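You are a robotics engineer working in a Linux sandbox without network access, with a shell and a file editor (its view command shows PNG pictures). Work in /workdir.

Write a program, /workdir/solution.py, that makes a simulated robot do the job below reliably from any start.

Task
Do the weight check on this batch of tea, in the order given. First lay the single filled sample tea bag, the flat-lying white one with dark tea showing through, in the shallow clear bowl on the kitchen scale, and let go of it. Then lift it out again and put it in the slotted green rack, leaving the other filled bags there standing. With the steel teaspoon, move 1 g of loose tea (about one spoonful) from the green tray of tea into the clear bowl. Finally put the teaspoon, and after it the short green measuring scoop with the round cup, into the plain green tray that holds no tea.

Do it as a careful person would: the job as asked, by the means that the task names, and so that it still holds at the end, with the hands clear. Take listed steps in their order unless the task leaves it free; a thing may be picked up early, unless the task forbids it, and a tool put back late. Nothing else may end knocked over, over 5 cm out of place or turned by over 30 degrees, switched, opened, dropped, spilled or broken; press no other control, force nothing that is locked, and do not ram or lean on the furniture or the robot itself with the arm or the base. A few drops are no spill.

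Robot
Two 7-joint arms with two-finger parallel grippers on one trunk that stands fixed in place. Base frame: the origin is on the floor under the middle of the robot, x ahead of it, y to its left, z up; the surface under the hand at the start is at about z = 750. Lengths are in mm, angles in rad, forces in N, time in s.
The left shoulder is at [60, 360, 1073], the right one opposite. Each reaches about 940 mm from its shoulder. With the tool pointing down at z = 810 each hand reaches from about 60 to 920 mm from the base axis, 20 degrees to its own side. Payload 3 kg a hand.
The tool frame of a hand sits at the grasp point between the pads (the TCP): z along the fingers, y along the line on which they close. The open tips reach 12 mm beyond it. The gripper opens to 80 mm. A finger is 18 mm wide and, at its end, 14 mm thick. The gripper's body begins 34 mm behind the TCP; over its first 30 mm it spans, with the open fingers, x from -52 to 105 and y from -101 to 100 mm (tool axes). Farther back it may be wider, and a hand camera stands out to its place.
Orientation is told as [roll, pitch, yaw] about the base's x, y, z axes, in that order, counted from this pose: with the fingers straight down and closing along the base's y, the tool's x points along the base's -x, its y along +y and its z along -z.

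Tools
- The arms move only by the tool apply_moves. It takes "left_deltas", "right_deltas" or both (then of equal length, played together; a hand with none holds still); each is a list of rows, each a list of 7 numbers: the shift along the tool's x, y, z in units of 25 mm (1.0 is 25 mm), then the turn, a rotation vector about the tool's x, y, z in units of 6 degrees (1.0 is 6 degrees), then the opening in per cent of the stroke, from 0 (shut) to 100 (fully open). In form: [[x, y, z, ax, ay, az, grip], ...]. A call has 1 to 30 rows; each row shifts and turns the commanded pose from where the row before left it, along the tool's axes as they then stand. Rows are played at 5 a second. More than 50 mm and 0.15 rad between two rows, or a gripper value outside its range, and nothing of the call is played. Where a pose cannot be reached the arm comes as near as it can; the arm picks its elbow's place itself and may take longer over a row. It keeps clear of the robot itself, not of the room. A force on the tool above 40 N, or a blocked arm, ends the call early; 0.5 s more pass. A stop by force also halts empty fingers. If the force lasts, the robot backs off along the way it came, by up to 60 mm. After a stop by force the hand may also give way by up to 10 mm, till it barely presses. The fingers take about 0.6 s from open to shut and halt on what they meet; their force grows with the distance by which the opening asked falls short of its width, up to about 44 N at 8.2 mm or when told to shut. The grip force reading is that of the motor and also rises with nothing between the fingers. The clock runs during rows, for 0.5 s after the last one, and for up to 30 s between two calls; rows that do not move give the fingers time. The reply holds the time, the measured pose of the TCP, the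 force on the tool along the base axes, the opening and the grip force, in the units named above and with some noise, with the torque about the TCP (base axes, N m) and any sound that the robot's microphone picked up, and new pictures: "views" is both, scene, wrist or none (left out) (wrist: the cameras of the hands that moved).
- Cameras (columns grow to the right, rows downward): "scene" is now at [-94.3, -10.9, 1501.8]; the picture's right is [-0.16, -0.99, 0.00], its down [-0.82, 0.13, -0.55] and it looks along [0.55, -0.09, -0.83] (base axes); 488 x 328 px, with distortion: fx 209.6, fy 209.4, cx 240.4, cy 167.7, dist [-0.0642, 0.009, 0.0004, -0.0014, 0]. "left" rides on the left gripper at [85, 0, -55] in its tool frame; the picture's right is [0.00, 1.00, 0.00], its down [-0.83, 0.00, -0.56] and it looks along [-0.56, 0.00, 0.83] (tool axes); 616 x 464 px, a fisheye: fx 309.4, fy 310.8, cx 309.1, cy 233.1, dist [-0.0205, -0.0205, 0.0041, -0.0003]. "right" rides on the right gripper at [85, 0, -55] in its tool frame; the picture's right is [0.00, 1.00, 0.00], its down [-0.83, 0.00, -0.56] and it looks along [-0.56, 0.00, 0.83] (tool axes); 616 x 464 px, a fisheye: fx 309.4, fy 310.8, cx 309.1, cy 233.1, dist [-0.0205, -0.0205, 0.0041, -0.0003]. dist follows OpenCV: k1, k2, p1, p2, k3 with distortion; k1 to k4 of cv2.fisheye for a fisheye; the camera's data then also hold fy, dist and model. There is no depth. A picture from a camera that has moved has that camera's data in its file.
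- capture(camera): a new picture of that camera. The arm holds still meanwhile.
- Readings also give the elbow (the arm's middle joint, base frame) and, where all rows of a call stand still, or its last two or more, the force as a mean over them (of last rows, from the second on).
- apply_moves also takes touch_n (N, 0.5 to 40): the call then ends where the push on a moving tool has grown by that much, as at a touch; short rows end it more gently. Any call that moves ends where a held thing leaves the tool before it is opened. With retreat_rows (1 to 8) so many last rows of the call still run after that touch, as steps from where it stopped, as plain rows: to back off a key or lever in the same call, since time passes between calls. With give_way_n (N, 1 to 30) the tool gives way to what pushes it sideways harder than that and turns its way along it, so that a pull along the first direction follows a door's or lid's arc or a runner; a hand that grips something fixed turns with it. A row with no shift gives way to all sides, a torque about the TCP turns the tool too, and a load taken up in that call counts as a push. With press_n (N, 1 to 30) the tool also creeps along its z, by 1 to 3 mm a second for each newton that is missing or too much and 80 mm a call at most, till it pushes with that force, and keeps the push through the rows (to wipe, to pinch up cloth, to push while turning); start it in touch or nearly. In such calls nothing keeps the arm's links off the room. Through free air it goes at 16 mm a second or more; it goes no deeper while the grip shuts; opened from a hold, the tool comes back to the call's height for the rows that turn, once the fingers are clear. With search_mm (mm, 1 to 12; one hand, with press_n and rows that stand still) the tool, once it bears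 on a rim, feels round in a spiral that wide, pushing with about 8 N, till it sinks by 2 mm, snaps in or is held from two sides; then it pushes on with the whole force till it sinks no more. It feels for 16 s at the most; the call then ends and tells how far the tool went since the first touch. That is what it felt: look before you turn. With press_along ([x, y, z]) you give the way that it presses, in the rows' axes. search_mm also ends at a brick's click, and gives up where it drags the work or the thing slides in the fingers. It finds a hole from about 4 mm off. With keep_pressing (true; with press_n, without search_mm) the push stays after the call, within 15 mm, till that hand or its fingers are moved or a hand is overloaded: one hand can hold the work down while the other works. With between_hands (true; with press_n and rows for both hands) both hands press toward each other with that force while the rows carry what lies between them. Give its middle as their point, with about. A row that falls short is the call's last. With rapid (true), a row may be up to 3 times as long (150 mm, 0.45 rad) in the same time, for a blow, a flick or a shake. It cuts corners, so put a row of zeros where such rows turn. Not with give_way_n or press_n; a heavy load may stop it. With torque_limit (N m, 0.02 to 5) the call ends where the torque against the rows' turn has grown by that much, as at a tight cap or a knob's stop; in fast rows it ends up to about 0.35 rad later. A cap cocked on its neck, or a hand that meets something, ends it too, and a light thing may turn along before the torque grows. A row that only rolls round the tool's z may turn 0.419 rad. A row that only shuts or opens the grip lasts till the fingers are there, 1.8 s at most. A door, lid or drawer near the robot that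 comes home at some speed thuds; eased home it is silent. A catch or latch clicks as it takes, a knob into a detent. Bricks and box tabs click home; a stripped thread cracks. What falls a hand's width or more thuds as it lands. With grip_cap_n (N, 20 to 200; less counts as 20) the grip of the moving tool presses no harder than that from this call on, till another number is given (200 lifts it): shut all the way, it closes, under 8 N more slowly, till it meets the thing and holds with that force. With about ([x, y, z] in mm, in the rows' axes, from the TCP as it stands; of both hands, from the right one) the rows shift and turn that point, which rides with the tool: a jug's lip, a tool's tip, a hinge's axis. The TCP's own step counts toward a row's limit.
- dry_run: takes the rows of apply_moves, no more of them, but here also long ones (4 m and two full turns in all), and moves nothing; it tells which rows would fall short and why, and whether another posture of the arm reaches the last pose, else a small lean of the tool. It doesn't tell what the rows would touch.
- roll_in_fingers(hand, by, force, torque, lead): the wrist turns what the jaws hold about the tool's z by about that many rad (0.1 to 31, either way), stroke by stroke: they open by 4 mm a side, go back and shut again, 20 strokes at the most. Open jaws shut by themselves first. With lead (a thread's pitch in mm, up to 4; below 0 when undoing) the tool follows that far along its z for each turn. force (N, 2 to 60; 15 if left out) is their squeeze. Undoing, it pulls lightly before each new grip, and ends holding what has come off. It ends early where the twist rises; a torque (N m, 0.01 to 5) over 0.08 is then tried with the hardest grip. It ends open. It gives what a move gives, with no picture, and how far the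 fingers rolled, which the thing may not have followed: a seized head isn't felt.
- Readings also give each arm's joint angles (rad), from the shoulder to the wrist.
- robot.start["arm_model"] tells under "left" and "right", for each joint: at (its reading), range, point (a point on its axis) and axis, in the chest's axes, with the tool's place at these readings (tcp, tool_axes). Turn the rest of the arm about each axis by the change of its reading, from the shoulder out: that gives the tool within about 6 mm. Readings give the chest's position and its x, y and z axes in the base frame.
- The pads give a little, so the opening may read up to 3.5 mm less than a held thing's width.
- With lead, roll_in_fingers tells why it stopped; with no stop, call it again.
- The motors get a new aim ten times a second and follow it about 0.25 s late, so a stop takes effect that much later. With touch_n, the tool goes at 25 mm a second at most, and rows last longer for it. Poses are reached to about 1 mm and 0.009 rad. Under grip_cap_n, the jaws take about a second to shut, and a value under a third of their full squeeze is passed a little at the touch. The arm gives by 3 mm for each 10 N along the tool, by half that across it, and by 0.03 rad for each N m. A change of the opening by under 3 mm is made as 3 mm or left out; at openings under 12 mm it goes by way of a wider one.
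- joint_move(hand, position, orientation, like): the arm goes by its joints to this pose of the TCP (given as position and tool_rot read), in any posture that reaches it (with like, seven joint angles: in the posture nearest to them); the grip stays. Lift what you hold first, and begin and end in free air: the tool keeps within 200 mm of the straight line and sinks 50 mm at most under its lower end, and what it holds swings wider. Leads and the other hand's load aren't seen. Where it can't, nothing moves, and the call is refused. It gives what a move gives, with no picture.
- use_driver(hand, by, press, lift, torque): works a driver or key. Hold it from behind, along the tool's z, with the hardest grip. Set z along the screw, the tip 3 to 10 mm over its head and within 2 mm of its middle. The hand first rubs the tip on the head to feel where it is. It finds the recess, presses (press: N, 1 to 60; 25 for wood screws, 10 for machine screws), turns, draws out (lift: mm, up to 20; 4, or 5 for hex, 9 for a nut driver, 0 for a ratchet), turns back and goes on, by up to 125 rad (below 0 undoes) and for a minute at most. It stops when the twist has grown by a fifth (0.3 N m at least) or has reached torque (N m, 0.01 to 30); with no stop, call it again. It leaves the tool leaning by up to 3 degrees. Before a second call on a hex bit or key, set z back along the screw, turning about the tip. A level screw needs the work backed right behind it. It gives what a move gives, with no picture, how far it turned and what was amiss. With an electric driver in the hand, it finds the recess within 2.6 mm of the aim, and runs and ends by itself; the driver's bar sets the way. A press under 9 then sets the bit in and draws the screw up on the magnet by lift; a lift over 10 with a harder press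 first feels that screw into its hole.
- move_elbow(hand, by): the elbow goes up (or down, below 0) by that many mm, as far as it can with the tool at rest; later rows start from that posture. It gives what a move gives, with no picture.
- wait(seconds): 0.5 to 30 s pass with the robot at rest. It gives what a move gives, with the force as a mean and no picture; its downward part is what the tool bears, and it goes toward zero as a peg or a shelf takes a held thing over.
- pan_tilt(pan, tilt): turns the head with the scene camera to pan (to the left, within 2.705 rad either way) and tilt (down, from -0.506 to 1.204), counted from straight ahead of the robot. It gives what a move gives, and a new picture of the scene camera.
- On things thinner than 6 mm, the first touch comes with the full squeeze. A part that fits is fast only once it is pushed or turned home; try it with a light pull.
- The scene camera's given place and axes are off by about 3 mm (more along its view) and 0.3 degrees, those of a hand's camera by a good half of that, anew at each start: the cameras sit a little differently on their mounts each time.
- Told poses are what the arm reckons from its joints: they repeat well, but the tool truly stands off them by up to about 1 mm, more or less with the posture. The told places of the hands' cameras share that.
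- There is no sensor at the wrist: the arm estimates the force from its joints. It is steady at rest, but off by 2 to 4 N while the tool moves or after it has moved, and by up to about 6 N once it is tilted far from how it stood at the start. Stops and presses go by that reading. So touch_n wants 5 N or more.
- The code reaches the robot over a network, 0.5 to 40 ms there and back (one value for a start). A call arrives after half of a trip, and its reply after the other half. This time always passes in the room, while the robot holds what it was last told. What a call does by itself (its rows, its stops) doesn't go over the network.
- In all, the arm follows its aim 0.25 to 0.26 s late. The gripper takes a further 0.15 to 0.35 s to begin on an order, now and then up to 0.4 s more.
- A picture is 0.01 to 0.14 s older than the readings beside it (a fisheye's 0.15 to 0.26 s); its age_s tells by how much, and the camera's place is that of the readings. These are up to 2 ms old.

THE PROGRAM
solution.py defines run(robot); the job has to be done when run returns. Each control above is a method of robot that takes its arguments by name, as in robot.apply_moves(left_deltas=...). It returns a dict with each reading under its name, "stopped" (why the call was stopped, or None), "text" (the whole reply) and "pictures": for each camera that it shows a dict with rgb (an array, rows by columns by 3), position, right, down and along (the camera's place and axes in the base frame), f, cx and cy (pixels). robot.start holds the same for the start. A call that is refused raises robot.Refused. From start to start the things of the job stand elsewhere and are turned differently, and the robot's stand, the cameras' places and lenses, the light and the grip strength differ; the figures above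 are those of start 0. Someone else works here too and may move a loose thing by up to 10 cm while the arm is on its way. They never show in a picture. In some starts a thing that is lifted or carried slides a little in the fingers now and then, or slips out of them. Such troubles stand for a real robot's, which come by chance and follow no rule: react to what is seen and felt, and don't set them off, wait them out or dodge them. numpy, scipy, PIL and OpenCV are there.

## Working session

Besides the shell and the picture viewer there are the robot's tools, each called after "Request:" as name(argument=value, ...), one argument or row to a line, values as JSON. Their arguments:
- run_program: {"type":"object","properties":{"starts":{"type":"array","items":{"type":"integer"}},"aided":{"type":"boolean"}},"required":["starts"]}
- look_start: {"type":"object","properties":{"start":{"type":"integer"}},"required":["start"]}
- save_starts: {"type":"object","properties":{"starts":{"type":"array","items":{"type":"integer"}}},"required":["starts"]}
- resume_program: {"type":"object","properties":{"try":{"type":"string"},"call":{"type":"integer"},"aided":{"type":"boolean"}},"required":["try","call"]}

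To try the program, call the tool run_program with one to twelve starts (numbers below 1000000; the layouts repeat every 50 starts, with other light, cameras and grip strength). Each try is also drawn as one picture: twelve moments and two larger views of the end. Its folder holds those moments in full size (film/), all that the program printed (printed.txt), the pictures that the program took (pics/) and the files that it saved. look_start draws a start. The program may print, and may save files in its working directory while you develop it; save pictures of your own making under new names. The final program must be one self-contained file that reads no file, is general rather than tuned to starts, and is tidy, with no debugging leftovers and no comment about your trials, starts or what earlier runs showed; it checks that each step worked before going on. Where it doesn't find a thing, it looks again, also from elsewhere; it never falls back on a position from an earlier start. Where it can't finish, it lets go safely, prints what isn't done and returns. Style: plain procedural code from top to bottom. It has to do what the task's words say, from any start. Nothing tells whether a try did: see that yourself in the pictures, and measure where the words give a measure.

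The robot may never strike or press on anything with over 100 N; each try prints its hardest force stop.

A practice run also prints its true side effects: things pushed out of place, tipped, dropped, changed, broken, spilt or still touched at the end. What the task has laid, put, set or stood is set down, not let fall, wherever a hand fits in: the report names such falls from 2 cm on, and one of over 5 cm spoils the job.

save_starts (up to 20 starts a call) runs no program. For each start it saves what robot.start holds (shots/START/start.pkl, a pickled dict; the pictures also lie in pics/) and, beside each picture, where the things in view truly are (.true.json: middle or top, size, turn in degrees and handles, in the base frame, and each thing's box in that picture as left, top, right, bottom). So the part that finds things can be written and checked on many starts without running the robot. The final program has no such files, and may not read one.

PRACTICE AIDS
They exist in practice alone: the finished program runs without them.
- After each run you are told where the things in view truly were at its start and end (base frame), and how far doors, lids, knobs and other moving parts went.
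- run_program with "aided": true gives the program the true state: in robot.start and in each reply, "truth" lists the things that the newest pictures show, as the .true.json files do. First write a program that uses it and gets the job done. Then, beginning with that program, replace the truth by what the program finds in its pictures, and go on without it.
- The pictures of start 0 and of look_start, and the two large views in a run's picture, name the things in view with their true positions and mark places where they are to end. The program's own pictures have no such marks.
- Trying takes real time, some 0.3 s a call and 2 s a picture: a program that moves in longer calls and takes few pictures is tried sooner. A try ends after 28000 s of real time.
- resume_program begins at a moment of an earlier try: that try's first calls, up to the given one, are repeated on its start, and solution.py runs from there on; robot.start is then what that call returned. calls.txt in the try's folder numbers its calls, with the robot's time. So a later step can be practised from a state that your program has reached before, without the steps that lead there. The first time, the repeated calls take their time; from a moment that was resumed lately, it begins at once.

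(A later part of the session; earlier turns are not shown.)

```bash
cd /workdir; ls; wc -l src/*; cat src/a_head.py
```

```text
__pycache__
dev
pics
runs
shots
solution.py
src
start0
tools
view
  210 src/a_head.py
   89 src/b_vision.py
   85 src/c_motion.py
  121 src/d_find.py
  169 src/e_handle.py
  312 src/f_steps.py
  986 total
"""Weight check of a batch of tea, done with the right arm and its hand camera.

Lengths are in mm and angles in degrees. The pose of a thing is [x, y, z of what it stands on, yaw].
The pose of a hand is [x, y, z of its TCP, yaw, lean, roll].
"""
import itertools
from types import SimpleNamespace

import cv2
import numpy as np
from scipy.optimize import minimize
from scipy.spatial.transform import Rotation

TABLE = 750.0
DOWN = np.diag([-1.0, 1.0, -1.0])
UP = np.array([0.0, 0.0, 1.0])


class Mishap(Exception):
    """An attempt at a step went wrong."""


# ---------------------------------------------------------------- geometry

def turn(yaw=0.0, pitch=0.0, roll=0.0):
    return Rotation.from_euler('ZYX', [yaw, pitch, roll], degrees=True).as_matrix()


def axes(yaw=0.0, lean=0.0, roll=0.0):
    """Axes of a hand that points down. A positive lean raises its camera."""
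    return turn(yaw, lean, roll) @ DOWN


def wrap(angle, period=360.0):
    return (angle + period / 2) % period - period / 2


def ramp(value, low, high):
    return np.clip((value - low) / (high - low), 0.0, 1.0)


def placed(pose, points):
    """Points given in a thing's own axes, in the base frame."""
    return np.asarray(points, float) @ turn(pose[3]).T + pose[:3]


def lattice(xs, ys, zs):
    return np.stack(np.meshgrid(xs, ys, zs, indexing='ij'), axis=-1).reshape(-1, 3).astype(float)


def oblong(length, width, z):
    return np.array([[length, -width, 2 * z], [length, width, 2 * z], [-length, width, 2 * z],
                     [-length, -width, 2 * z], [length, -width, 2 * z]]) / 2


def arc(radius, z, first=0.0, last=360.0):
    angles = np.radians(np.linspace(first, last, 37))
    return np.column_stack([radius * np.cos(angles), radius * np.sin(angles), np.full(37, z)])


def mirrored(half):
    """Closed outline from its left half, which is listed from the front end to the back end."""
    half = np.array(half, float)
    return np.vstack([half, half[::-1] * [1, -1, 1], half[:1]])


def trace(outline, spacing):
    """Evenly spaced points on a counter-clockwise outline, and its outward normals there."""
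    along = np.concatenate([[0], np.cumsum(np.linalg.norm(np.diff(outline, axis=0), axis=1))])
    marks = np.linspace(0, along[-1], int(along[-1] / spacing) + 1)
    ends = np.column_stack([np.interp(marks, along, outline[:, k]) for k in range(3)])
    normals = np.cross(np.diff(ends, axis=0), UP)
    return (ends[1:] + ends[:-1]) / 2, normals / np.linalg.norm(normals, axis=1, keepdims=True)


def edge(colour, outline, spacing, inside, outside, weight=1.0):
    """Part of a shape: the colour is there just inside the outline, and is not there just outside it."""
    points, normals = trace(outline, spacing)
    inner = np.vstack([points - depth * normals for depth in inside])
    outer = np.vstack([points + depth * normals for depth in outside])
    weights = np.concatenate([np.full(len(inner), 0.5 / len(inner)), np.full(len(outer), -0.5 / len(outer))])
    return colour, np.vstack([inner, outer]), weight * weights


def fill(colour, points, weight):
    """Part of a shape: the colour is there at all these points."""
    return colour, points, np.full(len(points), weight / len(points))


# ---------------------------------------------------------------- what the things look like

SPOON_OUTLINE = mirrored([[69.5, 1.2, 7.5], [68.7, 4.9, 7.3], [65, 8.7, 7], [58.6, 12, 6.8], [51, 14.2, 6.8],
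                          [44, 14.6, 7.2], [36.6, 13.4, 8], [30.6, 10.9, 9], [26.4, 7.2, 10.3], [23.6, 3, 11.3],
                          [18, 2.3, 12], [9, 2, 11], [-15, 3, 7], [-45, 4, 2.5], [-66, 4.2, 2], [-70, 2.5, 3]])
SCOOP_OUTLINE = np.vstack([[[49, -4.5, 25], [49, 4.5, 25]], arc(25.2, 25, 17, 343), [[49, -4.5, 25]]])
RACK_FRONT = np.array([[40, 151, 41], [-75, 151, 43], [-85, 125, 45], [-85, -125, 45], [-75, -151, 43], [40, -151, 41]])
TRAY = [edge('greenish', oblong(289, 155, 60), 6, (2, 6), (2, 5), 0.5),
        fill('green', trace(oblong(262, 128, 57), 8)[0], 0.25)]
STAIN = lattice([15, 25, 35], [-20, -10, 0, 10, 20], [12])
TRAY_INSIDE = lattice(np.arange(-100, 101, 10), np.arange(-36, 37, 12), [30])

# For each kind of thing: its parts, and the angle after which it looks the same again.
SHAPES = {
    'tea tray': (TRAY + [fill('dark', TRAY_INSIDE, 0.25)], 180),
    'plain tray': (TRAY + [fill('greenish', TRAY_INSIDE, 0.25)], 180),
    'rack': ([edge('pale', RACK_FRONT, 4, (2, 6, 10), (2, 6, 10))], 360),
    'basket': ([edge('pink', oblong(312, 136, 73), 6, (2, 5), (2, 6))], 180),
    'bowl': ([edge('white', arc(79.5, 70), 4, (2, 6, 12), (2, 6), 0.8),
              fill('white', lattice(np.arange(-45, 46, 15), np.arange(-45, 46, 15), [45]), 0.2)], 1),
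    'bag': ([edge('grey', oblong(100, 72, 6), 4, (3, 8, 16), (3, 8), 0.95),
             fill('dim', STAIN, 0.05), fill('dim', STAIN * [-1, 1, 1], -0.05)], 360),
    'bag in bowl': ([edge('dim', oblong(42, 64, 14) + [25, 0, 0], 4, (4, 9, 15), (5, 10))], 360),
    'spoon': ([edge('steel', SPOON_OUTLINE, 2, (1.2, 2.2), (1.5, 4, 7), 0.85),
               fill('steel', lattice(np.arange(34, 61, 4), [-6, -2, 2, 6], [8]), 0.15)], 360),
    'scoop': ([edge('green', SCOOP_OUTLINE, 2, (1.5, 4), (1.5, 4, 8), 0.8),
               fill('green', lattice(np.arange(28, 47, 3), [-2, 2], [25]), 0.2)], 360),
    'spoon in tray': ([edge('not green', SPOON_OUTLINE, 2, (1.2, 2.2), (1.5, 4, 7))], 360),
    'scoop in tray': ([edge('contour', arc(25.2, 25), 2, (0,), (-6, -4, 4))], 1),
}


# ---------------------------------------------------------------- how much room the things and the hand take

# Rounded boxes (middle x, half length, half width, corner radius, height). A box that is lower than the
# one before it is a hollow in that one.
TRAY_BOXES = [(0, 145, 78, 8, 60), (0, 131, 64, 8, 42), (0, 125, 58, 8, 22)]
BOXES = {
    'tea tray': TRAY_BOXES[:2],
    'plain tray': TRAY_BOXES + [(0, 119, 52, 8, 3)],
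    'rack': [(162, 247, 151, 10, 47), (-66, 18, 120, 0, 64), (157, 205, 117, 0, 26), (232, 177, 130, 0, 126)],
    'basket': [(0, 156, 68, 8, 73), (63, 93, 50, 0, 95)],
    'bowl': [(0, 112, 112, 112, 32), (0, 80, 80, 80, 70), (0, 70, 70, 70, 54), (0, 61, 61, 61, 43),
             (0, 52, 52, 52, 35)],
    'bag': [(0, 50, 36, 0, 17)],
    'spoon': [(-22, 48, 5, 0, 12), (47, 23, 15, 12, 13)],
    'scoop': [(36, 13, 7, 0, 24), (0, 26, 26, 26, 25)],
}
HAND = np.vstack([lattice([-23, 0, 23], np.linspace(-101, 101, 27), [-34]),
                  lattice([-31, 31], np.linspace(-101, 101, 27), [-50, -75, -100]),
                  lattice([-52, -40], [-18, -6, 6, 18], [-46, -84]),
                  lattice([75, 88, 100, 113], [-19, -6, 6, 19], [-52, -85])])
CAMERA = np.array([85.0, 0.0, -55.0])
SHOULDER = np.array([60.0, -360.0, 1073.0])


def ground(things, points, margin=0.0):
    """Height of the table, or of what stands on it, under these points; things count as wider by the margin."""
    top = np.full(points.shape[:-1], TABLE)
    for kind, pose in things.items():
        local = (points - pose[:3]) @ turn(pose[3])
        relief, before = np.full(top.shape, -np.inf), 0
        for middle, length, width, radius, height in BOXES[kind]:
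            x, y = np.abs(local[..., 0] - middle) - length + radius, np.abs(local[..., 1]) - width + radius
            outside = np.hypot(np.maximum(x, 0), np.maximum(y, 0)) + np.minimum(np.maximum(x, y), 0) - radius
            relief[outside < (margin if height > before else -margin)] = height
            before = height
        top = np.maximum(top, pose[2] + relief)
    return top


def without(things, *kinds):
    return {kind: pose for kind, pose in things.items() if kind not in kinds}


def carried(hand, points):
    """Points given in the tool's axes, in the base frame."""
    return np.asarray(points, float) @ axes(*hand[3:]).T + hand[:3]


def finger_points(opening):
    tips = lattice([-9, 0, 9], opening / 2 + np.array([0, 7, 14]), [12, -10])
    knuckles = lattice([-10, 10], [opening / 2 + 26], [-22])
    one = np.vstack([tips, knuckles])
    return np.vstack([one, one * [1, -1, 1]])


def headroom(things, points, margin):
    """How far these points may sink before one of them meets something."""
    return np.min(points[..., 2] - ground(things, points, margin))


def slack(things, hand, opening):
    """How far the hand may sink from this pose."""
    return min(headroom(things, carried(hand, HAND), 5) - 3, headroom(things, carried(hand, finger_points(opening)), 2) + 1)


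def fits(things, hand, opening):
    return within_reach(hand) and slack(things, hand, opening) >= 0


def easy_yaw(hand):
    """The hand's yaw at which the wrist stands in the middle of its range."""
    return 45 + np.degrees(np.arctan2(hand[1] - SHOULDER[1], hand[0] - SHOULDER[0]))


def unwound(hand):
    """The same pose, with its yaw counted the way the wrist can get there."""
    hand = np.array(hand, float)
    hand[3] = easy_yaw(hand) + wrap(hand[3] - easy_yaw(hand))
    return hand


def stretch(hand):
    """Distance from the shoulder to the wrist; the arm is straight at about 720."""
    wrist = (carried(hand, [0, 0, -207]) - SHOULDER) @ axes(*hand[3:])
    return np.hypot(np.hypot(wrist[0], wrist[1]) - 88, wrist[2])


def within_reach(hand):
    return stretch(hand) < 712
```

```bash
cd /workdir; cat src/b_vision.py src/c_motion.py
```

```text
# ---------------------------------------------------------------- seeing

def project(picture, points):
    """Columns and rows at which a hand's fisheye camera shows these points."""
    seen = (points - picture['position']) @ np.array([picture['right'], picture['down'], picture['along']]).T
    radius = np.hypot(seen[..., 0], seen[..., 1]) + 1e-9
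    angle = np.minimum(np.arctan2(radius, seen[..., 2]), 1.5)
    scale = angle * np.polyval([*picture['dist'][3::-1], 1.0], angle ** 2) / radius
    return picture['f'] * scale * seen[..., 0] + picture['cx'], picture['fy'] * scale * seen[..., 1] + picture['cy']


def sample(picture, image, points):
    """Values of an image from this picture at points of the base frame."""
    columns, rows = (np.atleast_2d(values).astype(np.float32) for values in project(picture, points))
    values = cv2.remap(image, columns, rows, cv2.INTER_LINEAR)
    return values if points.ndim == 3 else values[0]


def colour_maps(picture, opening):
    """For each colour a map that is +1 where it shows, -1 where it doesn't, and 0 where the hand hides the view."""
    rgb = cv2.GaussianBlur(picture['rgb'].astype(np.float32), (0, 0), 0.6) + 4
    red, blue = np.log(rgb[..., 0] / rgb[..., 1]), np.log(rgb[..., 2] / rgb[..., 1])
    light = rgb.max(axis=2)
    neutral = ramp(np.abs(red), 0.25, 0.1) * ramp(np.abs(blue), 0.3, 0.15)
    shade = cv2.GaussianBlur(np.log(rgb + 20), (0, 0), 0.8)
    slope = np.linalg.norm(np.gradient(shade, axis=(0, 1)), axis=(0, 3))
    maps = {
        'contour': ramp(slope, 0.02, 0.08),
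        'red': ramp(red, 0.15, 0.35) * ramp(blue, 0.2, 0.1) * ramp(blue, -0.4, -0.25),
        'pink': ramp(red, 0.12, 0.3) * ramp(blue, 0.06, 0.16),
        'green': ramp(red, -0.03, -0.17) * ramp(blue, -0.45, -0.65) * ramp(light, 45, 70),
        'greenish': ramp(red, 0.0, -0.1) * ramp(light, 55, 85),
        'pale': ramp(red, 0.05, -0.08) * ramp(blue, -0.12, -0.25) * ramp(blue, -0.8, -0.6),
        'white': neutral * ramp(light, 95, 135),
        'grey': neutral * ramp(light, 65, 95),
        'steel': ramp(red, 0.42, 0.2) * (0.6 + 0.4 * ramp(light, 70, 110)) * ramp(red, -0.3, -0.15),
        'not green': ramp(red, -0.3, -0.1) * ramp(red, 0.42, 0.2),
        'dark': ramp(light, 105, 70),
        'dim': ramp(np.abs(red), 0.3, 0.15) * 3 * np.log(230 / np.clip(light, 90, 230)),
    }
    rows, columns = np.indices(light.shape)
    across, down = (columns - picture['cx']) / picture['f'], (rows - picture['cy']) / picture['fy']
    fingers = (down > 0.24) & (np.abs(across) > np.arctan(opening / 220) - 0.04)
    free = (np.hypot(across, down) < 1.05) & (down < 0.5) & ~fingers
    return {name: ((2 * image - 1) * free).astype(np.float32) for name, image in maps.items()}


def likeness(picture, kind, pose):
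    """How well the picture shows this kind of thing at this pose: 1 at the best, 0 for a blank."""
    return sum(weights @ sample(picture, picture['maps'][colour], placed(pose, points))
               for colour, points, weights in SHAPES[kind][0])


def sharpen(picture, kind, pose):
    """The best pose close to a rough one, and its likeness."""
    def shifted(step):
        return pose + [step[0], step[1], 0, step[2] * (SHAPES[kind][1] > 1)]
    best = minimize(lambda step: -likeness(picture, kind, shifted(step)), np.zeros(3), method='Nelder-Mead',
                    options={'initial_simplex': np.vstack([np.zeros(3), np.diag([2.5, 2.5, 2.0])]) - 0.5,
                             'xatol': 0.1, 'fatol': 1e-4})
    return shifted(best.x), -best.fun


def search(picture, kind, middle, reach, supports):
    """Best pose within reach of the middle for a thing on the table or in one of the supports, and its likeness."""
    cell = 2.5
    parts, period = SHAPES[kind]
    border = int(max(np.linalg.norm(points[:, :2], axis=1).max() for _, points, _ in parts) / cell) + 2
    steps = cell * np.arange(-int(reach / cell) - border, int(reach / cell) + border + 1)
    floor = lattice(middle[0] + steps, middle[1] + steps, [0]).reshape(len(steps), len(steps), 3)
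    floor[..., 2] = ground(supports, floor)
    plans = [cv2.GaussianBlur(sample(picture, picture['maps'][colour], floor + UP * points[:, 2].mean()), (0, 0), 0.6)
             for colour, points, _ in parts]
    floor = floor[border:-border, border:-border]
    found = []
    for yaw in range(0, period, 4):
        total = 0
        for plan, (_, points, weights) in zip(plans, parts):
            kernel = np.zeros((2 * border + 1, 2 * border + 1), np.float32)
            cells = np.rint(points @ turn(yaw).T / cell).astype(int) + border
            np.add.at(kernel, (cells[:, 0], cells[:, 1]), weights)
            total = total + cv2.filter2D(plan, -1, kernel)[border:-border, border:-border]
        total = np.where(floor[..., 2] < TABLE + 50, total, -1)
        at = np.unravel_index(np.argmax(total), total.shape)
        found.append((total[at], np.array([*floor[at], wrap(yaw, period) if period > 1 else 0])))
    found.sort(key=lambda entry: -entry[0])
    return max((sharpen(picture, kind, pose) for _, pose in found[:4]), key=lambda entry: entry[1])


# ---------------------------------------------------------------- moving

def hand_pose(job, side='right'):
    roll, lean, yaw = np.degrees(job.reply[side + '_tool_rot'])
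    hand = np.array([*job.reply[side + '_position'], yaw, lean, roll])
    return unwound(hand) if side == 'right' else hand


def raised(hand, by):
    return hand + [0, 0, by, 0, 0, 0]


def rows_along(start, goals, opening, step, twist):
    rows = []
    for goal in goals:
        change = np.asarray(goal, float) - start
        count = int(max(np.linalg.norm(change[:3]) / step, np.linalg.norm(change[3:]) / twist)) + 1
        poses = np.linspace(start, goal, count + 1)
        for before, after in zip(poses, poses[1:]):
            frame = axes(*before[3:])
            spin = Rotation.from_matrix(frame.T @ axes(*after[3:])).as_rotvec(degrees=True)
            rows.append([*((after - before)[:3] @ frame / 25), *(spin / 6), opening / 0.8])
        start = poses[-1]
    return [[float(value) for value in row] for row in rows]


def move(job, goals, opening=None, step=35, twist=7, rest=0, side='right', **options):
    """Move the hand through these poses and rest there for some rows. Returns why it stopped early, if it did."""
    if opening is not None:
        job.opening[side] = opening
    rows = rows_along(hand_pose(job, side), goals, job.opening[side], step, twist)
    rows += [[0.0] * 6 + [job.opening[side] / 0.8]] * rest
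    for first in range(0, len(rows), 30):
        job.reply = job.robot.apply_moves(**{side + '_deltas': rows[first:first + 30]}, **options)
        if job.reply['stopped']:
            return job.reply['stopped']
    return None


def move_freely(job, goals, side='right', **options):
    """A move that should meet nothing and arrive."""
    stopped = move(job, goals, side=side, **options)
    if stopped:
        raise Mishap(stopped)
    if goals and np.abs(hand_pose(job, side) - goals[-1]).max() > 8:
        raise Mishap('the hand did not get there')


def travel(job, goal, load=(), **options):
    """Go up, across and down to a pose, keeping the hand and the points of its load clear of everything."""
    start, goal = hand_pose(job), unwound(goal)
    body = np.vstack([HAND, finger_points(job.reply['right_opening']), *load])
    way = np.linspace(start, goal, 24)
    lacks = [22 - headroom(job.things, carried(hand, body), 12) for hand in way]
    if max(lacks) <= 0:
        return move_freely(job, [goal], **options)
    height = max(hand[2] + lack for hand, lack in zip(way, lacks))
    move_freely(job, [raised(start, max(height - start[2], 0)), raised(goal, max(height - goal[2], 0)), goal], **options)


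def reachable(job, goal):
    rows = rows_along(hand_pose(job), [raised(goal, 80), goal], job.opening['right'], 150, 30)
    return 'fall short' not in job.robot.dry_run(right_deltas=rows)['text']


def cheapest(job, options):
    """Of (cost, hand pose, ...) options, the one with the least cost that the arm can take."""
    for option in sorted(options, key=lambda option: option[0])[:25]:
        if reachable(job, option[1]):
            return option
    return None


def shifted_camera(picture, shift):
    return {**picture, 'position': picture['position'] + shift @ [picture['right'], picture['down'], picture['along']]}


def look(job):
    """A picture from the right hand, once it has come to rest."""
    move(job, [], rest=1)
    picture = job.robot.capture(camera='right')['pictures']['right']
    picture['maps'] = colour_maps(picture, job.reply['right_opening'])
    return shifted_camera(picture, job.camera_shift)
```

```bash
cd /workdir; cat src/d_find.py src/e_handle.py
```

```text
# ---------------------------------------------------------------- finding the things

CONTAINERS = ('tea tray', 'plain tray', 'rack', 'basket', 'bowl')
LOOSE = ('bag', 'spoon', 'scoop')
LEAST_LIKENESS = {'tea tray': 0.55, 'plain tray': 0.6, 'rack': 0.7, 'basket': 0.33, 'bowl': 0.6,
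                  'bag': 0.68, 'bag in bowl': 0.45, 'spoon': 0.6, 'spoon in tray': 0.47, 'scoop': 0.75,
                  'scoop in tray': 0.52}
# Where a thing looks different: the container, the shape to look for there, and how far from its middle.
LOOKS_INSIDE = {'bag': ('bowl', 'bag in bowl', 18), 'spoon': ('plain tray', 'spoon in tray', 90),
                'scoop': ('plain tray', 'scoop in tray', 110)}
VIEW_HEIGHT = {'tea tray': 320, 'plain tray': 320, 'rack': 280, 'basket': 340, 'bowl': 250,
               'bag': 200, 'spoon': 200, 'scoop': 190}
OVERVIEWS = np.array([[560, -380, 1030, 0, 20, 0], [690, -350, 1030, 0, 10, 0], [690, -30, 1030, 0, 8, 0],
                      [560, -50, 1030, 0, 20, 0], [500, 130, 1030, 0, 12, 0]], float)
OTHER_OVERVIEWS = np.array([[480, 60, 960, 0, 15, 0], [620, 60, 990, 0, 0, 0], [660, -160, 980, 0, 10, 0],
                            [480, -180, 960, 0, 15, 0], [640, -450, 990, 0, 10, 0], [480, -450, 960, 0, 15, 0]], float)


def inside(pose, place, things):
    x, y, _ = (pose[:3] - things[place][:3]) @ turn(things[place][3])
    middle, length, width, _, _ = BOXES[place][2]
    return abs(x - middle) < length and abs(y) < width and pose[2] < TABLE + 46


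def lies_in(job, kind, place):
    return inside(job.things[kind], place, job.things)


def spot(job, picture, kind, middle, reach):
    """Pose of a thing in a picture, and by how much its likeness is above the least that counts."""
    supports = without(job.things, *LOOSE) if kind in LOOSE else {}
    pose, score = search(picture, kind, middle, reach, supports)
    found = [(pose, score - LEAST_LIKENESS[kind])]
    place, shape, spread = LOOKS_INSIDE.get(kind, (None, None, None))
    if place in supports and np.linalg.norm(supports[place][:2] - middle[:2]) < reach:
        pose, score = search(picture, shape, supports[place], spread, supports)
        if inside(pose, place, supports):
            found.append((pose, score - LEAST_LIKENESS[shape]))
    return max(found, key=lambda entry: entry[1])


def survey(job, kinds):
    """Look over the table for these things, from a second round of places if any of them doesn't show."""
    for overviews in (OVERVIEWS, OTHER_OVERVIEWS):
        pictures = []
        for hand in overviews:
            travel(job, hand)
            pictures.append(look(job))
        missing = []
        for kind in kinds:
            pose, surplus = max((spot(job, picture, kind, picture['position'] + [40, 0, 0], 260) for picture in pictures),
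                                key=lambda entry: entry[1])
            if surplus > 0:
                job.things[kind] = pose
            else:
                missing.append(kind)
        kinds = missing
        if not kinds:
            return
    raise Mishap('the ' + ' and the '.join(kinds) + ' cannot be found')


def hand_with_camera_at(place, yaw, lean):
    return np.array([*(place - axes(yaw, lean) @ CAMERA), yaw, lean, 0])


def viewpoint(pose, height):
    """A pose within reach from which the camera sees a thing from as straight above as it can."""
    for lean in range(15, -30, -5):
        hand = hand_with_camera_at(pose[:3] + [-height * np.tan(np.radians(22 - lean)), 0, height], 0, lean)
        if within_reach(hand):
            break
    return hand


def locate(job, kind):
    """Measure a thing from close above. If it isn't where it was, search the table for it."""
    for _ in range(4):
        if kind not in job.things:
            survey(job, [kind])
        before = job.things[kind]
        travel(job, viewpoint(before, VIEW_HEIGHT[kind]), opening=None if job.held else 80)
        picture = look(job)
        pose, surplus = spot(job, picture, kind, before, 130)
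        if surplus <= 0:
            del job.things[kind]
            continue
        job.things[kind] = pose
        if np.linalg.norm(pose[:2] - before[:2]) < 45:
            return picture
    raise Mishap(f'the {kind} cannot be made out')


def follow(job, picture, kind):
    """Check on a container in passing. Returns whether it has been moved."""
    before = job.things[kind]
    pose, score = search(picture, kind, before, 110, {})
    moved = score > max(likeness(picture, kind, before) + 0.25, 0.45) and np.linalg.norm(pose[:2] - before[:2]) > 10
    if moved:
        job.things[kind] = pose
    return moved


def calibrate_camera(job):
    """Find how the camera sits on its mount: seen from two sides, the bowl has to show at one and the same place."""
    bowl = job.things['bowl']
    pictures = []
    for yaw in (-90, 90):
        travel(job, hand_with_camera_at(bowl[:3] + UP * 235, yaw, 22))
        pictures.append(look(job))

    def misfit(guess):
        pose = bowl + [*guess[3:], 0, 0]
        return -sum(likeness(shifted_camera(picture, guess[:3]), 'bowl', pose) for picture in pictures) / 2

    best = minimize(misfit, np.zeros(5), method='Powell', bounds=[(-12, 12)] * 5, options={'xtol': 0.05, 'ftol': 1e-5})
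    if -best.fun > LEAST_LIKENESS['bowl']:
        job.camera_shift = job.camera_shift + best.x[:3]
        job.things['bowl'] = bowl + [*best.x[3:], 0, 0]


# ---------------------------------------------------------------- picking up and setting down

def grips(offsets, spins, leans, rolls, opening, cap):
    """Ways to hold a thing, the better ones first in each list. Offset and spin are the hand's, in the thing's axes."""
    return [SimpleNamespace(offset=np.array(offset, float), spin=spin, lean=lean, roll=roll, opening=opening, cap=cap,
                            cost=2 * offsets.index(offset) + 0.25 * abs(lean - leans[0]) + 0.8 * abs(roll))
            for offset, spin, lean, roll in itertools.product(offsets, spins, leans, rolls)]


BAG_PINCHES = [(10, 0, 17), (0, 0, 17), (22, 0, 17), (30, 0, 17), (30, 8, 17), (30, -8, 17), (-12, 0, 17), (-24, 0, 17)]
BAG_GRIPS = grips(BAG_PINCHES, range(0, 360, 15), (0, -10, 10), (0,), 42, 20)
BAG_GRIPS_FOR_RACK = grips(BAG_PINCHES, (90, -90), (-10, 0, -15), (0,), 42, 20)
SPOON_GRIPS = {side: grips([(-15, 0, 16 + abs(side))], (180,), (20,), (6 * side,), 26, 200) for side in (-1, 0, 1)}
SPOON_GRIP = SPOON_GRIPS[0][0]
SPOON_NECK_GRIPS = [grip for roll, height in ((0, 14), (10, 17), (15, 18), (20, 19.5))
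                    for grip in grips([(11, 0, height)], (0, 180), (0, -10, 10), {roll, -roll}, 20, 200)]
SCOOP_GRIPS = grips([(0, 0, 27)], [*range(-45, 46, 15), *range(135, 226, 15)], (0, -10, 10, -20, 20),
                    (0, 5, -5, 10, -10, 15, -15), 68, 20)

# The openings that show that a thing is held, and the points of it that would touch down first.
HELD_OPENING = {'bag': (0.7, 12), 'spoon': (1, 12), 'scoop': (40, 56)}
UNDERSIDE = {
    'bag': lattice([-5, 20], [-8, 8], [-3]),
    'spoon': np.vstack([SPOON_OUTLINE - [0, 0, 2], [[35, 0, 3], [45, 0, 0], [55, 0, 0.5], [63, 0, 2]]]),
    'scoop': np.vstack([SCOOP_OUTLINE[::3] - [0, 0, 2], arc(14, 0)[::3]]),
}


def hand_for(pose, grip):
    return unwound([*placed(pose, grip.offset), pose[3] + grip.spin, grip.lean, grip.roll])


def in_tool(grip, points):
    return (np.asarray(points, float) - grip.offset) @ axes(grip.spin, grip.lean, grip.roll)


def awkwardness(things, hand):
    """Cost of a pose for being close to other things, and for the stretch of the arm and the twist of its wrist."""
    closeness = min(max(0, 18 - headroom(things, carried(hand, HAND), 14)), 30)
    twist = abs(hand[3] - easy_yaw(hand))
    return closeness / 2 + max(0, stretch(hand) - 695) / 2 + twist / 60 + max(0, twist - 140) / 3


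def choose_grip(job, kind, choices):
    others = without(job.things, kind)
    hands = [(hand_for(job.things[kind], grip), grip) for grip in choices]
    best = cheapest(job, [(grip.cost + awkwardness(others, hand), hand, grip)
                          for hand, grip in hands if fits(others, hand, grip.opening)])
    return best and best[2]


def holding(job):
    return job.held is not None and HELD_OPENING[job.held][0] < job.reply['right_opening'] < HELD_OPENING[job.held][1]


def check_hold(job):
    if not holding(job):
        raise Mishap(f'the {job.held} is not in the fingers')


def approach(job, kind, choices):
    """Bring the open fingers over a thing, following it if it has been moved. Returns the grip."""
    for _ in range(5):
        grip = choose_grip(job, kind, choices)
        if not grip:
            raise Mishap(f'there is no room to take the {kind}')
        before = job.things[kind]
        travel(job, raised(hand_for(before, grip), 55), opening=grip.opening)
        pose, surplus = spot(job, look(job), kind, before, 120)
        if surplus <= -0.1:
            locate(job, kind)
            continue
        job.things[kind] = pose
        if np.linalg.norm(pose[:2] - before[:2]) < 6 and abs(wrap(pose[3] - before[3])) < 8:
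            return grip
    raise Mishap(f'the {kind} does not stay in place')


def pick_up(job, kind, choices):
    grip = approach(job, kind, choices)
    hand = hand_for(job.things[kind], grip)
    hand[3] = hand_pose(job)[3] + wrap(hand[3] - hand_pose(job)[3])
    move_freely(job, [raised(hand, 36)])
    deeper = 4 if kind == 'spoon' else 0
    touched = move(job, [raised(hand, 8)], step=5, touch_n=8) or move(job, [raised(hand, -deeper)], step=2, touch_n=6)
    if hand_pose(job)[2] > hand[2] + 6:
        raise Mishap(f'the fingers met something above the {kind}')
    if touched and kind != 'bag':
        move(job, [raised(hand_pose(job), 1.2)])
    move(job, [], opening=0, rest=1, grip_cap_n=grip.cap)
    move(job, [], rest=3)
    job.held, job.grip, job.source, job.origin = kind, grip, hand_pose(job), job.things.pop(kind)
    job.middle, job.load = in_tool(grip, [0, 0, 0]), in_tool(grip, UNDERSIDE[kind])
    check_hold(job)
    move_freely(job, [raised(hand_pose(job), 30)], step=12)
    check_hold(job)


def carry(job, goal, **options):
    """Travel with the held thing, leaving room for it to pivot in the fingers."""
    travel(job, goal, [job.load @ turn(0, pivot) for pivot in (-20, 0, 20)], **options)
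    check_hold(job)


def pose_of_held(job, hand):
    """Where the held thing will lie if it is let go at this pose of the hand."""
    middle = carried(hand, job.middle)
    return np.array([*middle[:2], ground(without(job.things, *LOOSE), middle), wrap(hand[3] - job.grip.spin)])


def choose_drop(job, place, spots, spins, leans, rolls):
    """The pose that sets the held thing down most nearly flat at one of these spots of a container."""
    container, options = job.things[place], []
    for (rank, spot_in_place), spin, lean, roll in itertools.product(enumerate(spots), spins, leans, rolls):
        target = placed(container, [*spot_in_place, 0])
        hand = unwound([*target, container[3] + spin, lean, roll])
        hand[:2] += (target - carried(hand, job.middle))[:2]
        hand[2] += 1 - headroom(job.things, carried(hand, job.load), 2)
        fall = max(0, -slack(job.things, hand, release_opening(job)))
        hand[2] += fall
        if fall < 12 and within_reach(hand):
            options.append((3 * carried(hand, job.middle)[2] + rank + abs(roll) / 3 + awkwardness(job.things, hand), hand))
    best = cheapest(job, options)
    if not best:
        raise Mishap(f'there is no room for the {job.held} in the {place}')
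    return best[1]


def release_opening(job):
    return {'bag': 32, 'spoon': 18, 'scoop': 59}[job.held]


def set_down(job, hand):
    """Lower the held thing from above this pose, let go of it and draw back."""
    carry(job, raised(hand, 14))
    stopped = move(job, [hand], step=2.5, touch_n=6)
    if holding(job) and hand_pose(job)[2] > hand[2] + 11:
        raise Mishap(stopped)
    job.things[job.held] = pose_of_held(job, hand_pose(job))
    move(job, [], opening=release_opening(job), rest=3)
    job.held = None
    move_freely(job, [raised(hand_pose(job), 45)], step=12)


def put_in(job, place, spots, spins, leans, rolls=(0,)):
    """Set the held thing down in a container, and see that it lies there."""
    kind = job.held
    for _ in range(3):
        hand = choose_drop(job, place, spots, spins, leans, rolls)
        carry(job, raised(hand, 70))
        if not follow(job, look(job), place):
            break
    set_down(job, hand)
    locate(job, kind)
    if not lies_in(job, kind, place):
        raise Mishap(f'the {kind} is not in the {place}')


def recover(job):
    """After a mishap: note where a lost thing will have fallen, and get the hand clear."""
    move(job, [], rest=2)
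    if job.held and not holding(job):
        job.things[job.held] = pose_of_held(job, hand_pose(job))
        job.held = None
        move(job, [], opening=job.grip.opening, rest=3)
    if hand_pose(job)[2] < TABLE + 120:
        move(job, [raised(hand_pose(job), 40)], step=15)
```

```bash
cd /workdir; cat src/f_steps.py
```

```text
# ---------------------------------------------------------------- the tea bag

def put_in_bowl(job):
    """Lay the held bag in the bowl, turned so that there is room to take it again the way the rack needs it."""
    def can_be_taken(yaw):
        pose = np.array([*job.things['bowl'][:2], ground(job.things, job.things['bowl'][:3]), yaw])
        return any(fits(job.things, hand_for(pose, grip), grip.opening) for grip in BAG_GRIPS_FOR_RACK[:12])

    good = {yaw for yaw in range(0, 360, 15) if can_be_taken(yaw)}
    yaws = [yaw for yaw in good if {(yaw - 15) % 360, (yaw + 15) % 360} <= good] or range(0, 360, 15)
    put_in(job, 'bowl', [(0, 0)], [job.grip.spin + yaw for yaw in yaws], (job.grip.lean,))


def lay_bag_in_bowl(job):
    if not job.held:
        locate(job, 'bag')
        if lies_in(job, 'bag', 'bowl'):
            return
        pick_up(job, 'bag', BAG_GRIPS)
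    put_in_bowl(job)


def put_bag_in_rack(job):
    """The bag is laid crosswise on the strip of floor in front of the standing bags."""
    if not job.held:
        locate(job, 'rack')
        locate(job, 'bag')
        if lies_in(job, 'bag', 'rack'):
            return
        pick_up(job, 'bag', BAG_GRIPS_FOR_RACK if choose_grip(job, 'bag', BAG_GRIPS_FOR_RACK) else BAG_GRIPS)
    if abs(wrap(job.grip.spin)) != 90:
        put_in_bowl(job)
        pick_up(job, 'bag', BAG_GRIPS_FOR_RACK)
    put_in(job, 'rack', [(0, -45), (0, -57), (0, -20)], (0,), (-10, -14, -18), (0, 5, 10))


# ---------------------------------------------------------------- the teaspoon

SPOON_TIP = np.array([70.0, 0.0, 7.5])


def shift_spoon(job, picture):
    """Take the spoon by its neck and lay it where the hand has room for the proper grip."""
    table = cv2.morphologyEx(picture['maps']['red'], cv2.MORPH_CLOSE, np.ones((55, 55)))
    pick_up(job, 'spoon', SPOON_NECK_GRIPS)
    start, footprint = pose_of_held(job, job.source), trace(oblong(150, 44, 0), 8)[0]
    steps = [np.array([x, y, 0, yaw]) for x, y, yaw in lattice(range(-120, 121, 15), range(-150, 151, 30), range(-90, 91, 15))]
    for step in sorted(steps, key=lambda step: np.hypot(step[0], step[1]) + 0.4 * abs(step[3])):
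        pose = np.array([*(start + step)[:2], TABLE, start[3] + step[3]])
        points, hand, working = placed(pose, footprint), hand_for(pose, job.grip), hand_for(pose, SPOON_GRIP)
        if (sample(picture, table, points).min() > 0 and ground(job.things, points, 6).max() == TABLE
                and fits(job.things, hand, 20) and abs(hand[3] - job.source[3]) < 100
                and fits(job.things, working, 44) and headroom(job.things, carried(working, HAND), 18) > 3
                and all(fits(job.things, hand_for(pose, grip), grip.opening) for grip, in SPOON_GRIPS.values())
                and abs(working[3] - easy_yaw(working)) < 160):
            return set_down(job, hand)
    raise Mishap('there is no free place for the spoon')


def take_spoon(job, side):
    """Pick the spoon up by its handle, with the camera over its bowl and the hand rolled to this side."""
    picture = locate(job, 'spoon')
    if not choose_grip(job, 'spoon', SPOON_GRIPS[side]):
        shift_spoon(job, picture)
        locate(job, 'spoon')
        side = 0
    pick_up(job, 'spoon', SPOON_GRIPS[side])
    job.grip, job.tip, job.droop = SPOON_GRIP, in_tool(SPOON_GRIP, SPOON_TIP), 0.0


def spoon_hand(job, tip, yaw, tilt):
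    """The hand's pose that has the spoon's tip at this place, the spoon pointing along yaw and tilted tip down."""
    angles = [yaw + 180, job.grip.lean + job.droop - tilt, 0]
    return unwound([*(tip - axes(*angles) @ job.tip), *angles])


def measure_spoon(job):
    """See over the bare table how far the empty spoon has slid, drooped and rolled in the fingers."""
    tray = job.things['tea tray']
    _, rim, weights = edge('red', SPOON_OUTLINE[np.r_[-13:0, 0:12]], 1, (0.4, 1, 1.8), (0.4, 1, 1.8))

    def slipped(slip, points):
        slide, droop, roll, swing, aside = slip
        pivot, rotation = np.array([-15, 0, 7]), turn(0, droop - 8) @ turn(swing, 0, roll) @ turn(0, 8)
        return in_tool(job.grip, (points + [slide, 0, 0] - pivot) @ rotation.T + pivot + [0, aside, 0])

    for beside in (0, 70, -50):
        carry(job, spoon_hand(job, placed(tray, [-190, beside, 85]), tray[3], 0))
        picture, hand = look(job), hand_pose(job)

        def misfit(slip):
            return weights @ sample(picture, picture['maps']['red'], carried(hand, slipped(slip, rim)))

        def settled(roll):
            rough = min(itertools.product(range(-24, 25, 2), range(-12, 41, 4), [roll], [-roll / 8], [0]), key=misfit)
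            simplex = rough + np.vstack([np.zeros(5), np.diag([1, 2, 5, 1, 1])])
            return minimize(misfit, rough, method='Nelder-Mead', options={'initial_simplex': simplex, 'xatol': 0.1})

        best = min(map(settled, (-16, 0, 16)), key=lambda result: result.fun)
        if best.fun < -0.7:
            job.tip, job.droop = slipped(best.x, SPOON_TIP), best.x[1]
            job.middle, job.load = slipped(best.x, np.zeros(3)), slipped(best.x, UNDERSIDE['spoon'])
            return best.x[:3] + [0, 0, 2.5]
    return None


def put_spoon_back(job):
    """Lay the spoon where it was taken from, allowing for how it has slid in the fingers."""
    hand = job.source + [0, 0, 0, 0, np.clip(job.droop, -10, 15), 0]
    hand[:2] += (job.origin - pose_of_held(job, hand))[:2]
    set_down(job, raised(hand, 1) if fits(job.things, raised(hand, 5), 18) else job.source)


def hold_spoon(job):
    """Have the spoon sit well in the fingers; lay it down and take it anew if it doesn't.

    Its flat handle is held by the edges and tips over if it is held askew; the fingers then close on its thin side.
    So a spoon that lies rolled to one side is taken with the hand rolled the same way.
    """
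    side = 0
    for _ in range(5):
        if job.held and job.grip is not SPOON_GRIP:
            set_down(job, job.source)
        if not job.held:
            take_spoon(job, side)
        slip = measure_spoon(job) if job.reply['right_opening'] > 3.8 else None
        if slip is not None and np.all(np.abs(slip) < [6.5, 10, 13.5]):
            return
        side = 0 if slip is None else int(np.clip(round(job.source[5] / 6 - slip[2] / 20), -1, 1))
        put_spoon_back(job)
    raise Mishap('the spoon does not sit well in the fingers')


# ---------------------------------------------------------------- the loose tea

# The leaves fall in small clumps. One of them shades about 40 square mm of the bowl and weighs about 0.084 g.
GRAMS_PER_AREA = 0.084 / 40
WANTED_GRAMS = 1.0
ENOUGH_GRAMS = 0.8
# Heights of the spoon's tip over the table. They leave room for the spoon to droop.
CARRY_HEIGHT = 130
POUR_HEIGHT = 80
STEEPEST = 62


def shaded_area(picture, bowl):
    """Area of the bowl that the leaves cover, counted by the light they take away, so that blur doesn't matter."""
    steps = np.arange(-76, 76.1, 0.5)
    points = lattice(steps, steps, [0]).reshape(len(steps), len(steps), 3)
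    radius = np.hypot(points[..., 0], points[..., 1])
    points[..., 2] = np.interp(radius, [45, 60, 70, 79], [37, 44, 55, 70])
    light = sample(picture, picture['rgb'].mean(axis=2).astype(np.float32), points + bowl[:3])
    blank = cv2.medianBlur(cv2.morphologyEx(light, cv2.MORPH_CLOSE, np.ones((61, 61))).astype(np.uint8), 21)
    _, blobs = cv2.connectedComponents(((light < 0.75 * blank) & (radius < 72)).astype(np.uint8))
    leaves = np.isin(blobs, blobs[(light < 0.5 * blank) & (blobs > 0)])
    leaves = cv2.dilate(leaves.astype(np.uint8), np.ones((7, 7))) > 0
    bare = (~leaves & (radius < 72)).astype(np.float32)
    blank = cv2.GaussianBlur(light * bare, (0, 0), 10)[leaves] / (cv2.GaussianBlur(bare, (0, 0), 10)[leaves] + 1e-9)
    return np.sum(1 - (light[leaves] / blank) ** 2.2) / 4


def weigh_by_eye(job):
    """Grams of tea in the bowl. The spoon stays over the tea tray meanwhile."""
    tray, bowl = job.things['tea tray'], job.things['bowl']
    x, y, _ = (bowl[:3] - tray[:3]) @ turn(tray[3])
    carry(job, spoon_hand(job, placed(tray, [np.clip(x + 25, -80, 80), np.sign(y) * 50, CARRY_HEIGHT]), tray[3], -8), step=25)
    picture = look(job)
    follow(job, picture, 'bowl')
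    bowl, score = sharpen(picture, 'bowl', job.things['bowl'])
    if score < 0.4:
        locate(job, 'bowl')
        raise Mishap('the bowl was not where it had been')
    return GRAMS_PER_AREA * shaded_area(picture, bowl)


def dig(job, lane, reach):
    """Push the spoon from the middle of the tray into the far heap, this far, and lift it out level."""
    tray = job.things['tea tray']

    def at(along, height, tilt):
        return spoon_hand(job, placed(tray, [along, lane, height]), tray[3], tilt)

    carry(job, at(33, 100, 0))
    job.digs, job.laden = job.digs + 1, True
    move_freely(job, [at(33, 57, 20)])
    move_freely(job, [at(33, 21, 20)], step=12)
    move_freely(job, [at(reach, 20.5, 12), at(reach + 3, 52, 0), at(reach, 90, -8)], step=8, twist=3)
    move_freely(job, [at(reach - 40, CARRY_HEIGHT, -8)], step=22)
    check_hold(job)


def pour(job, place, spot_in_place, yaw, tilt):
    """Tilt the spoon this far with its tip over a spot of a container, and level it again."""
    def at(height, tip_tilt):
        return spoon_hand(job, placed(job.things[place], [*spot_in_place, height]), yaw, tip_tilt)

    carry(job, at(CARRY_HEIGHT, -8), step=25)
    move_freely(job, [at(POUR_HEIGHT + 10, 14), at(POUR_HEIGHT, tilt)], step=15, twist=5, rest=2)
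    move_freely(job, [at(POUR_HEIGHT + 10, 14), at(CARRY_HEIGHT, -8)], step=20)
    check_hold(job)


def empty_spoon(job):
    """Tip what is left on the spoon back into the tea tray."""
    tray = job.things['tea tray']
    for yaw, along in itertools.product(range(0, -181, -30), (-30, -55)):
        hand = spoon_hand(job, placed(tray, [along, 0, POUR_HEIGHT]), tray[3] + yaw, 68)
        if fits(job.things, hand, 6) and reachable(job, hand):
            pour(job, 'tea tray', (along, 0), tray[3] + yaw, 68)
            job.laden = False
            return
    raise Mishap('the spoon cannot be tipped over the tea tray')


def trickle(job, grams):
    """Tilt the spoon over the bowl, a little more steeply each time, till there is enough or the spoon is empty.

    The handle tapers, so the opening tells when the spoon has slid too far in the fingers to go on.
    """
    tilt, snug = 12, job.reply['right_opening']
    for spot_in_bowl in itertools.cycle([(-5, -16), (-5, 14), (-20, 0)]):
        if grams >= ENOUGH_GRAMS or tilt >= STEEPEST or abs(job.reply['right_opening'] - snug) > 0.7:
            return grams
        tilt = min(STEEPEST, tilt + max(2.5, 6 * (WANTED_GRAMS - grams)) + 6 * (tilt < 30))
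        pour(job, 'bowl', spot_in_bowl, job.things['tea tray'][3], tilt)
        grams = weigh_by_eye(job)


def dose_tea(job):
    if not job.held:
        locate(job, 'tea tray')
        locate(job, 'plain tray')
    elif job.laden:
        empty_spoon(job)
    hold_spoon(job)
    grams = weigh_by_eye(job)
    while grams < ENOUGH_GRAMS:
        if job.digs == 15:
            raise Mishap('the spoon brings up too little tea')
        lane = (0, -30, 30)[job.digs % 3]
        dig(job, lane, min(98, (81 if grams < WANTED_GRAMS / 2 else 75) - (4 if lane else 0) + 8 * (job.digs // 3)))
        grams = trickle(job, grams)
        empty_spoon(job)
        hold_spoon(job)
    print(f'tea in the bowl: about {grams:.2f} g')


# ---------------------------------------------------------------- tidying up

def stow_spoon(job):
    if not job.held:
        locate(job, 'spoon')
        if lies_in(job, 'spoon', 'plain tray'):
            return
        hold_spoon(job)
    put_in(job, 'plain tray', [(x, -28) for x in range(30, -41, -10)], (180,), np.arange(-16, 21, 2) + job.droop)


def stow_scoop(job):
    if not job.held:
        locate(job, 'plain tray')
        locate(job, 'scoop')
        pick_up(job, 'scoop', SCOOP_GRIPS)
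    put_in(job, 'plain tray', [(-86, 0), (-76, 0), (-66, 0)], [*range(-45, 46, 15), *range(135, 226, 15)],
           job.grip.lean + np.array([0, -5, 5, -10, 10]))


# ---------------------------------------------------------------- the job

def take_stock(job):
    move_freely(job, [[400, 480, 1080, 0, 0, 0]], side='left')
    survey(job, CONTAINERS + LOOSE)
    calibrate_camera(job)


def persist(job, step):
    """Try a step till it has worked, starting afresh from what is seen after each mishap."""
    for _ in range(6):
        try:
            step(job)
            return True
        except (Mishap, job.robot.Refused) as mishap:
            print(f'{step.__name__}: {mishap}')
            recover(job)
    return False


def finish(job):
    """Put back whatever is still held, and take the hand away."""
    try:
        if job.held:
            set_down(job, job.source)
        travel(job, [450, -300, 1030, 0, 0, 0], opening=80)
    except (Mishap, job.robot.Refused) as mishap:
        print(f'finish: {mishap}')


def run(robot):
    job = SimpleNamespace(robot=robot, reply=robot.start, opening={'left': 80, 'right': 80}, camera_shift=np.zeros(3),
                          things={}, held=None, digs=0, laden=False)
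    steps = [(take_stock, 'find the things'),
             (lay_bag_in_bowl, 'lay the sample bag in the bowl'),
             (put_bag_in_rack, 'put the sample bag in the rack'),
             (dose_tea, 'spoon 1 g of tea into the bowl'),
             (stow_spoon, 'put the teaspoon in the plain tray'),
             (stow_scoop, 'put the scoop in the plain tray')]
    while steps and persist(job, steps[0][0]):
        steps.pop(0)
    finish(job)
    print('not done: ' + '; '.join(text for _, text in steps) if steps else 'done')
```

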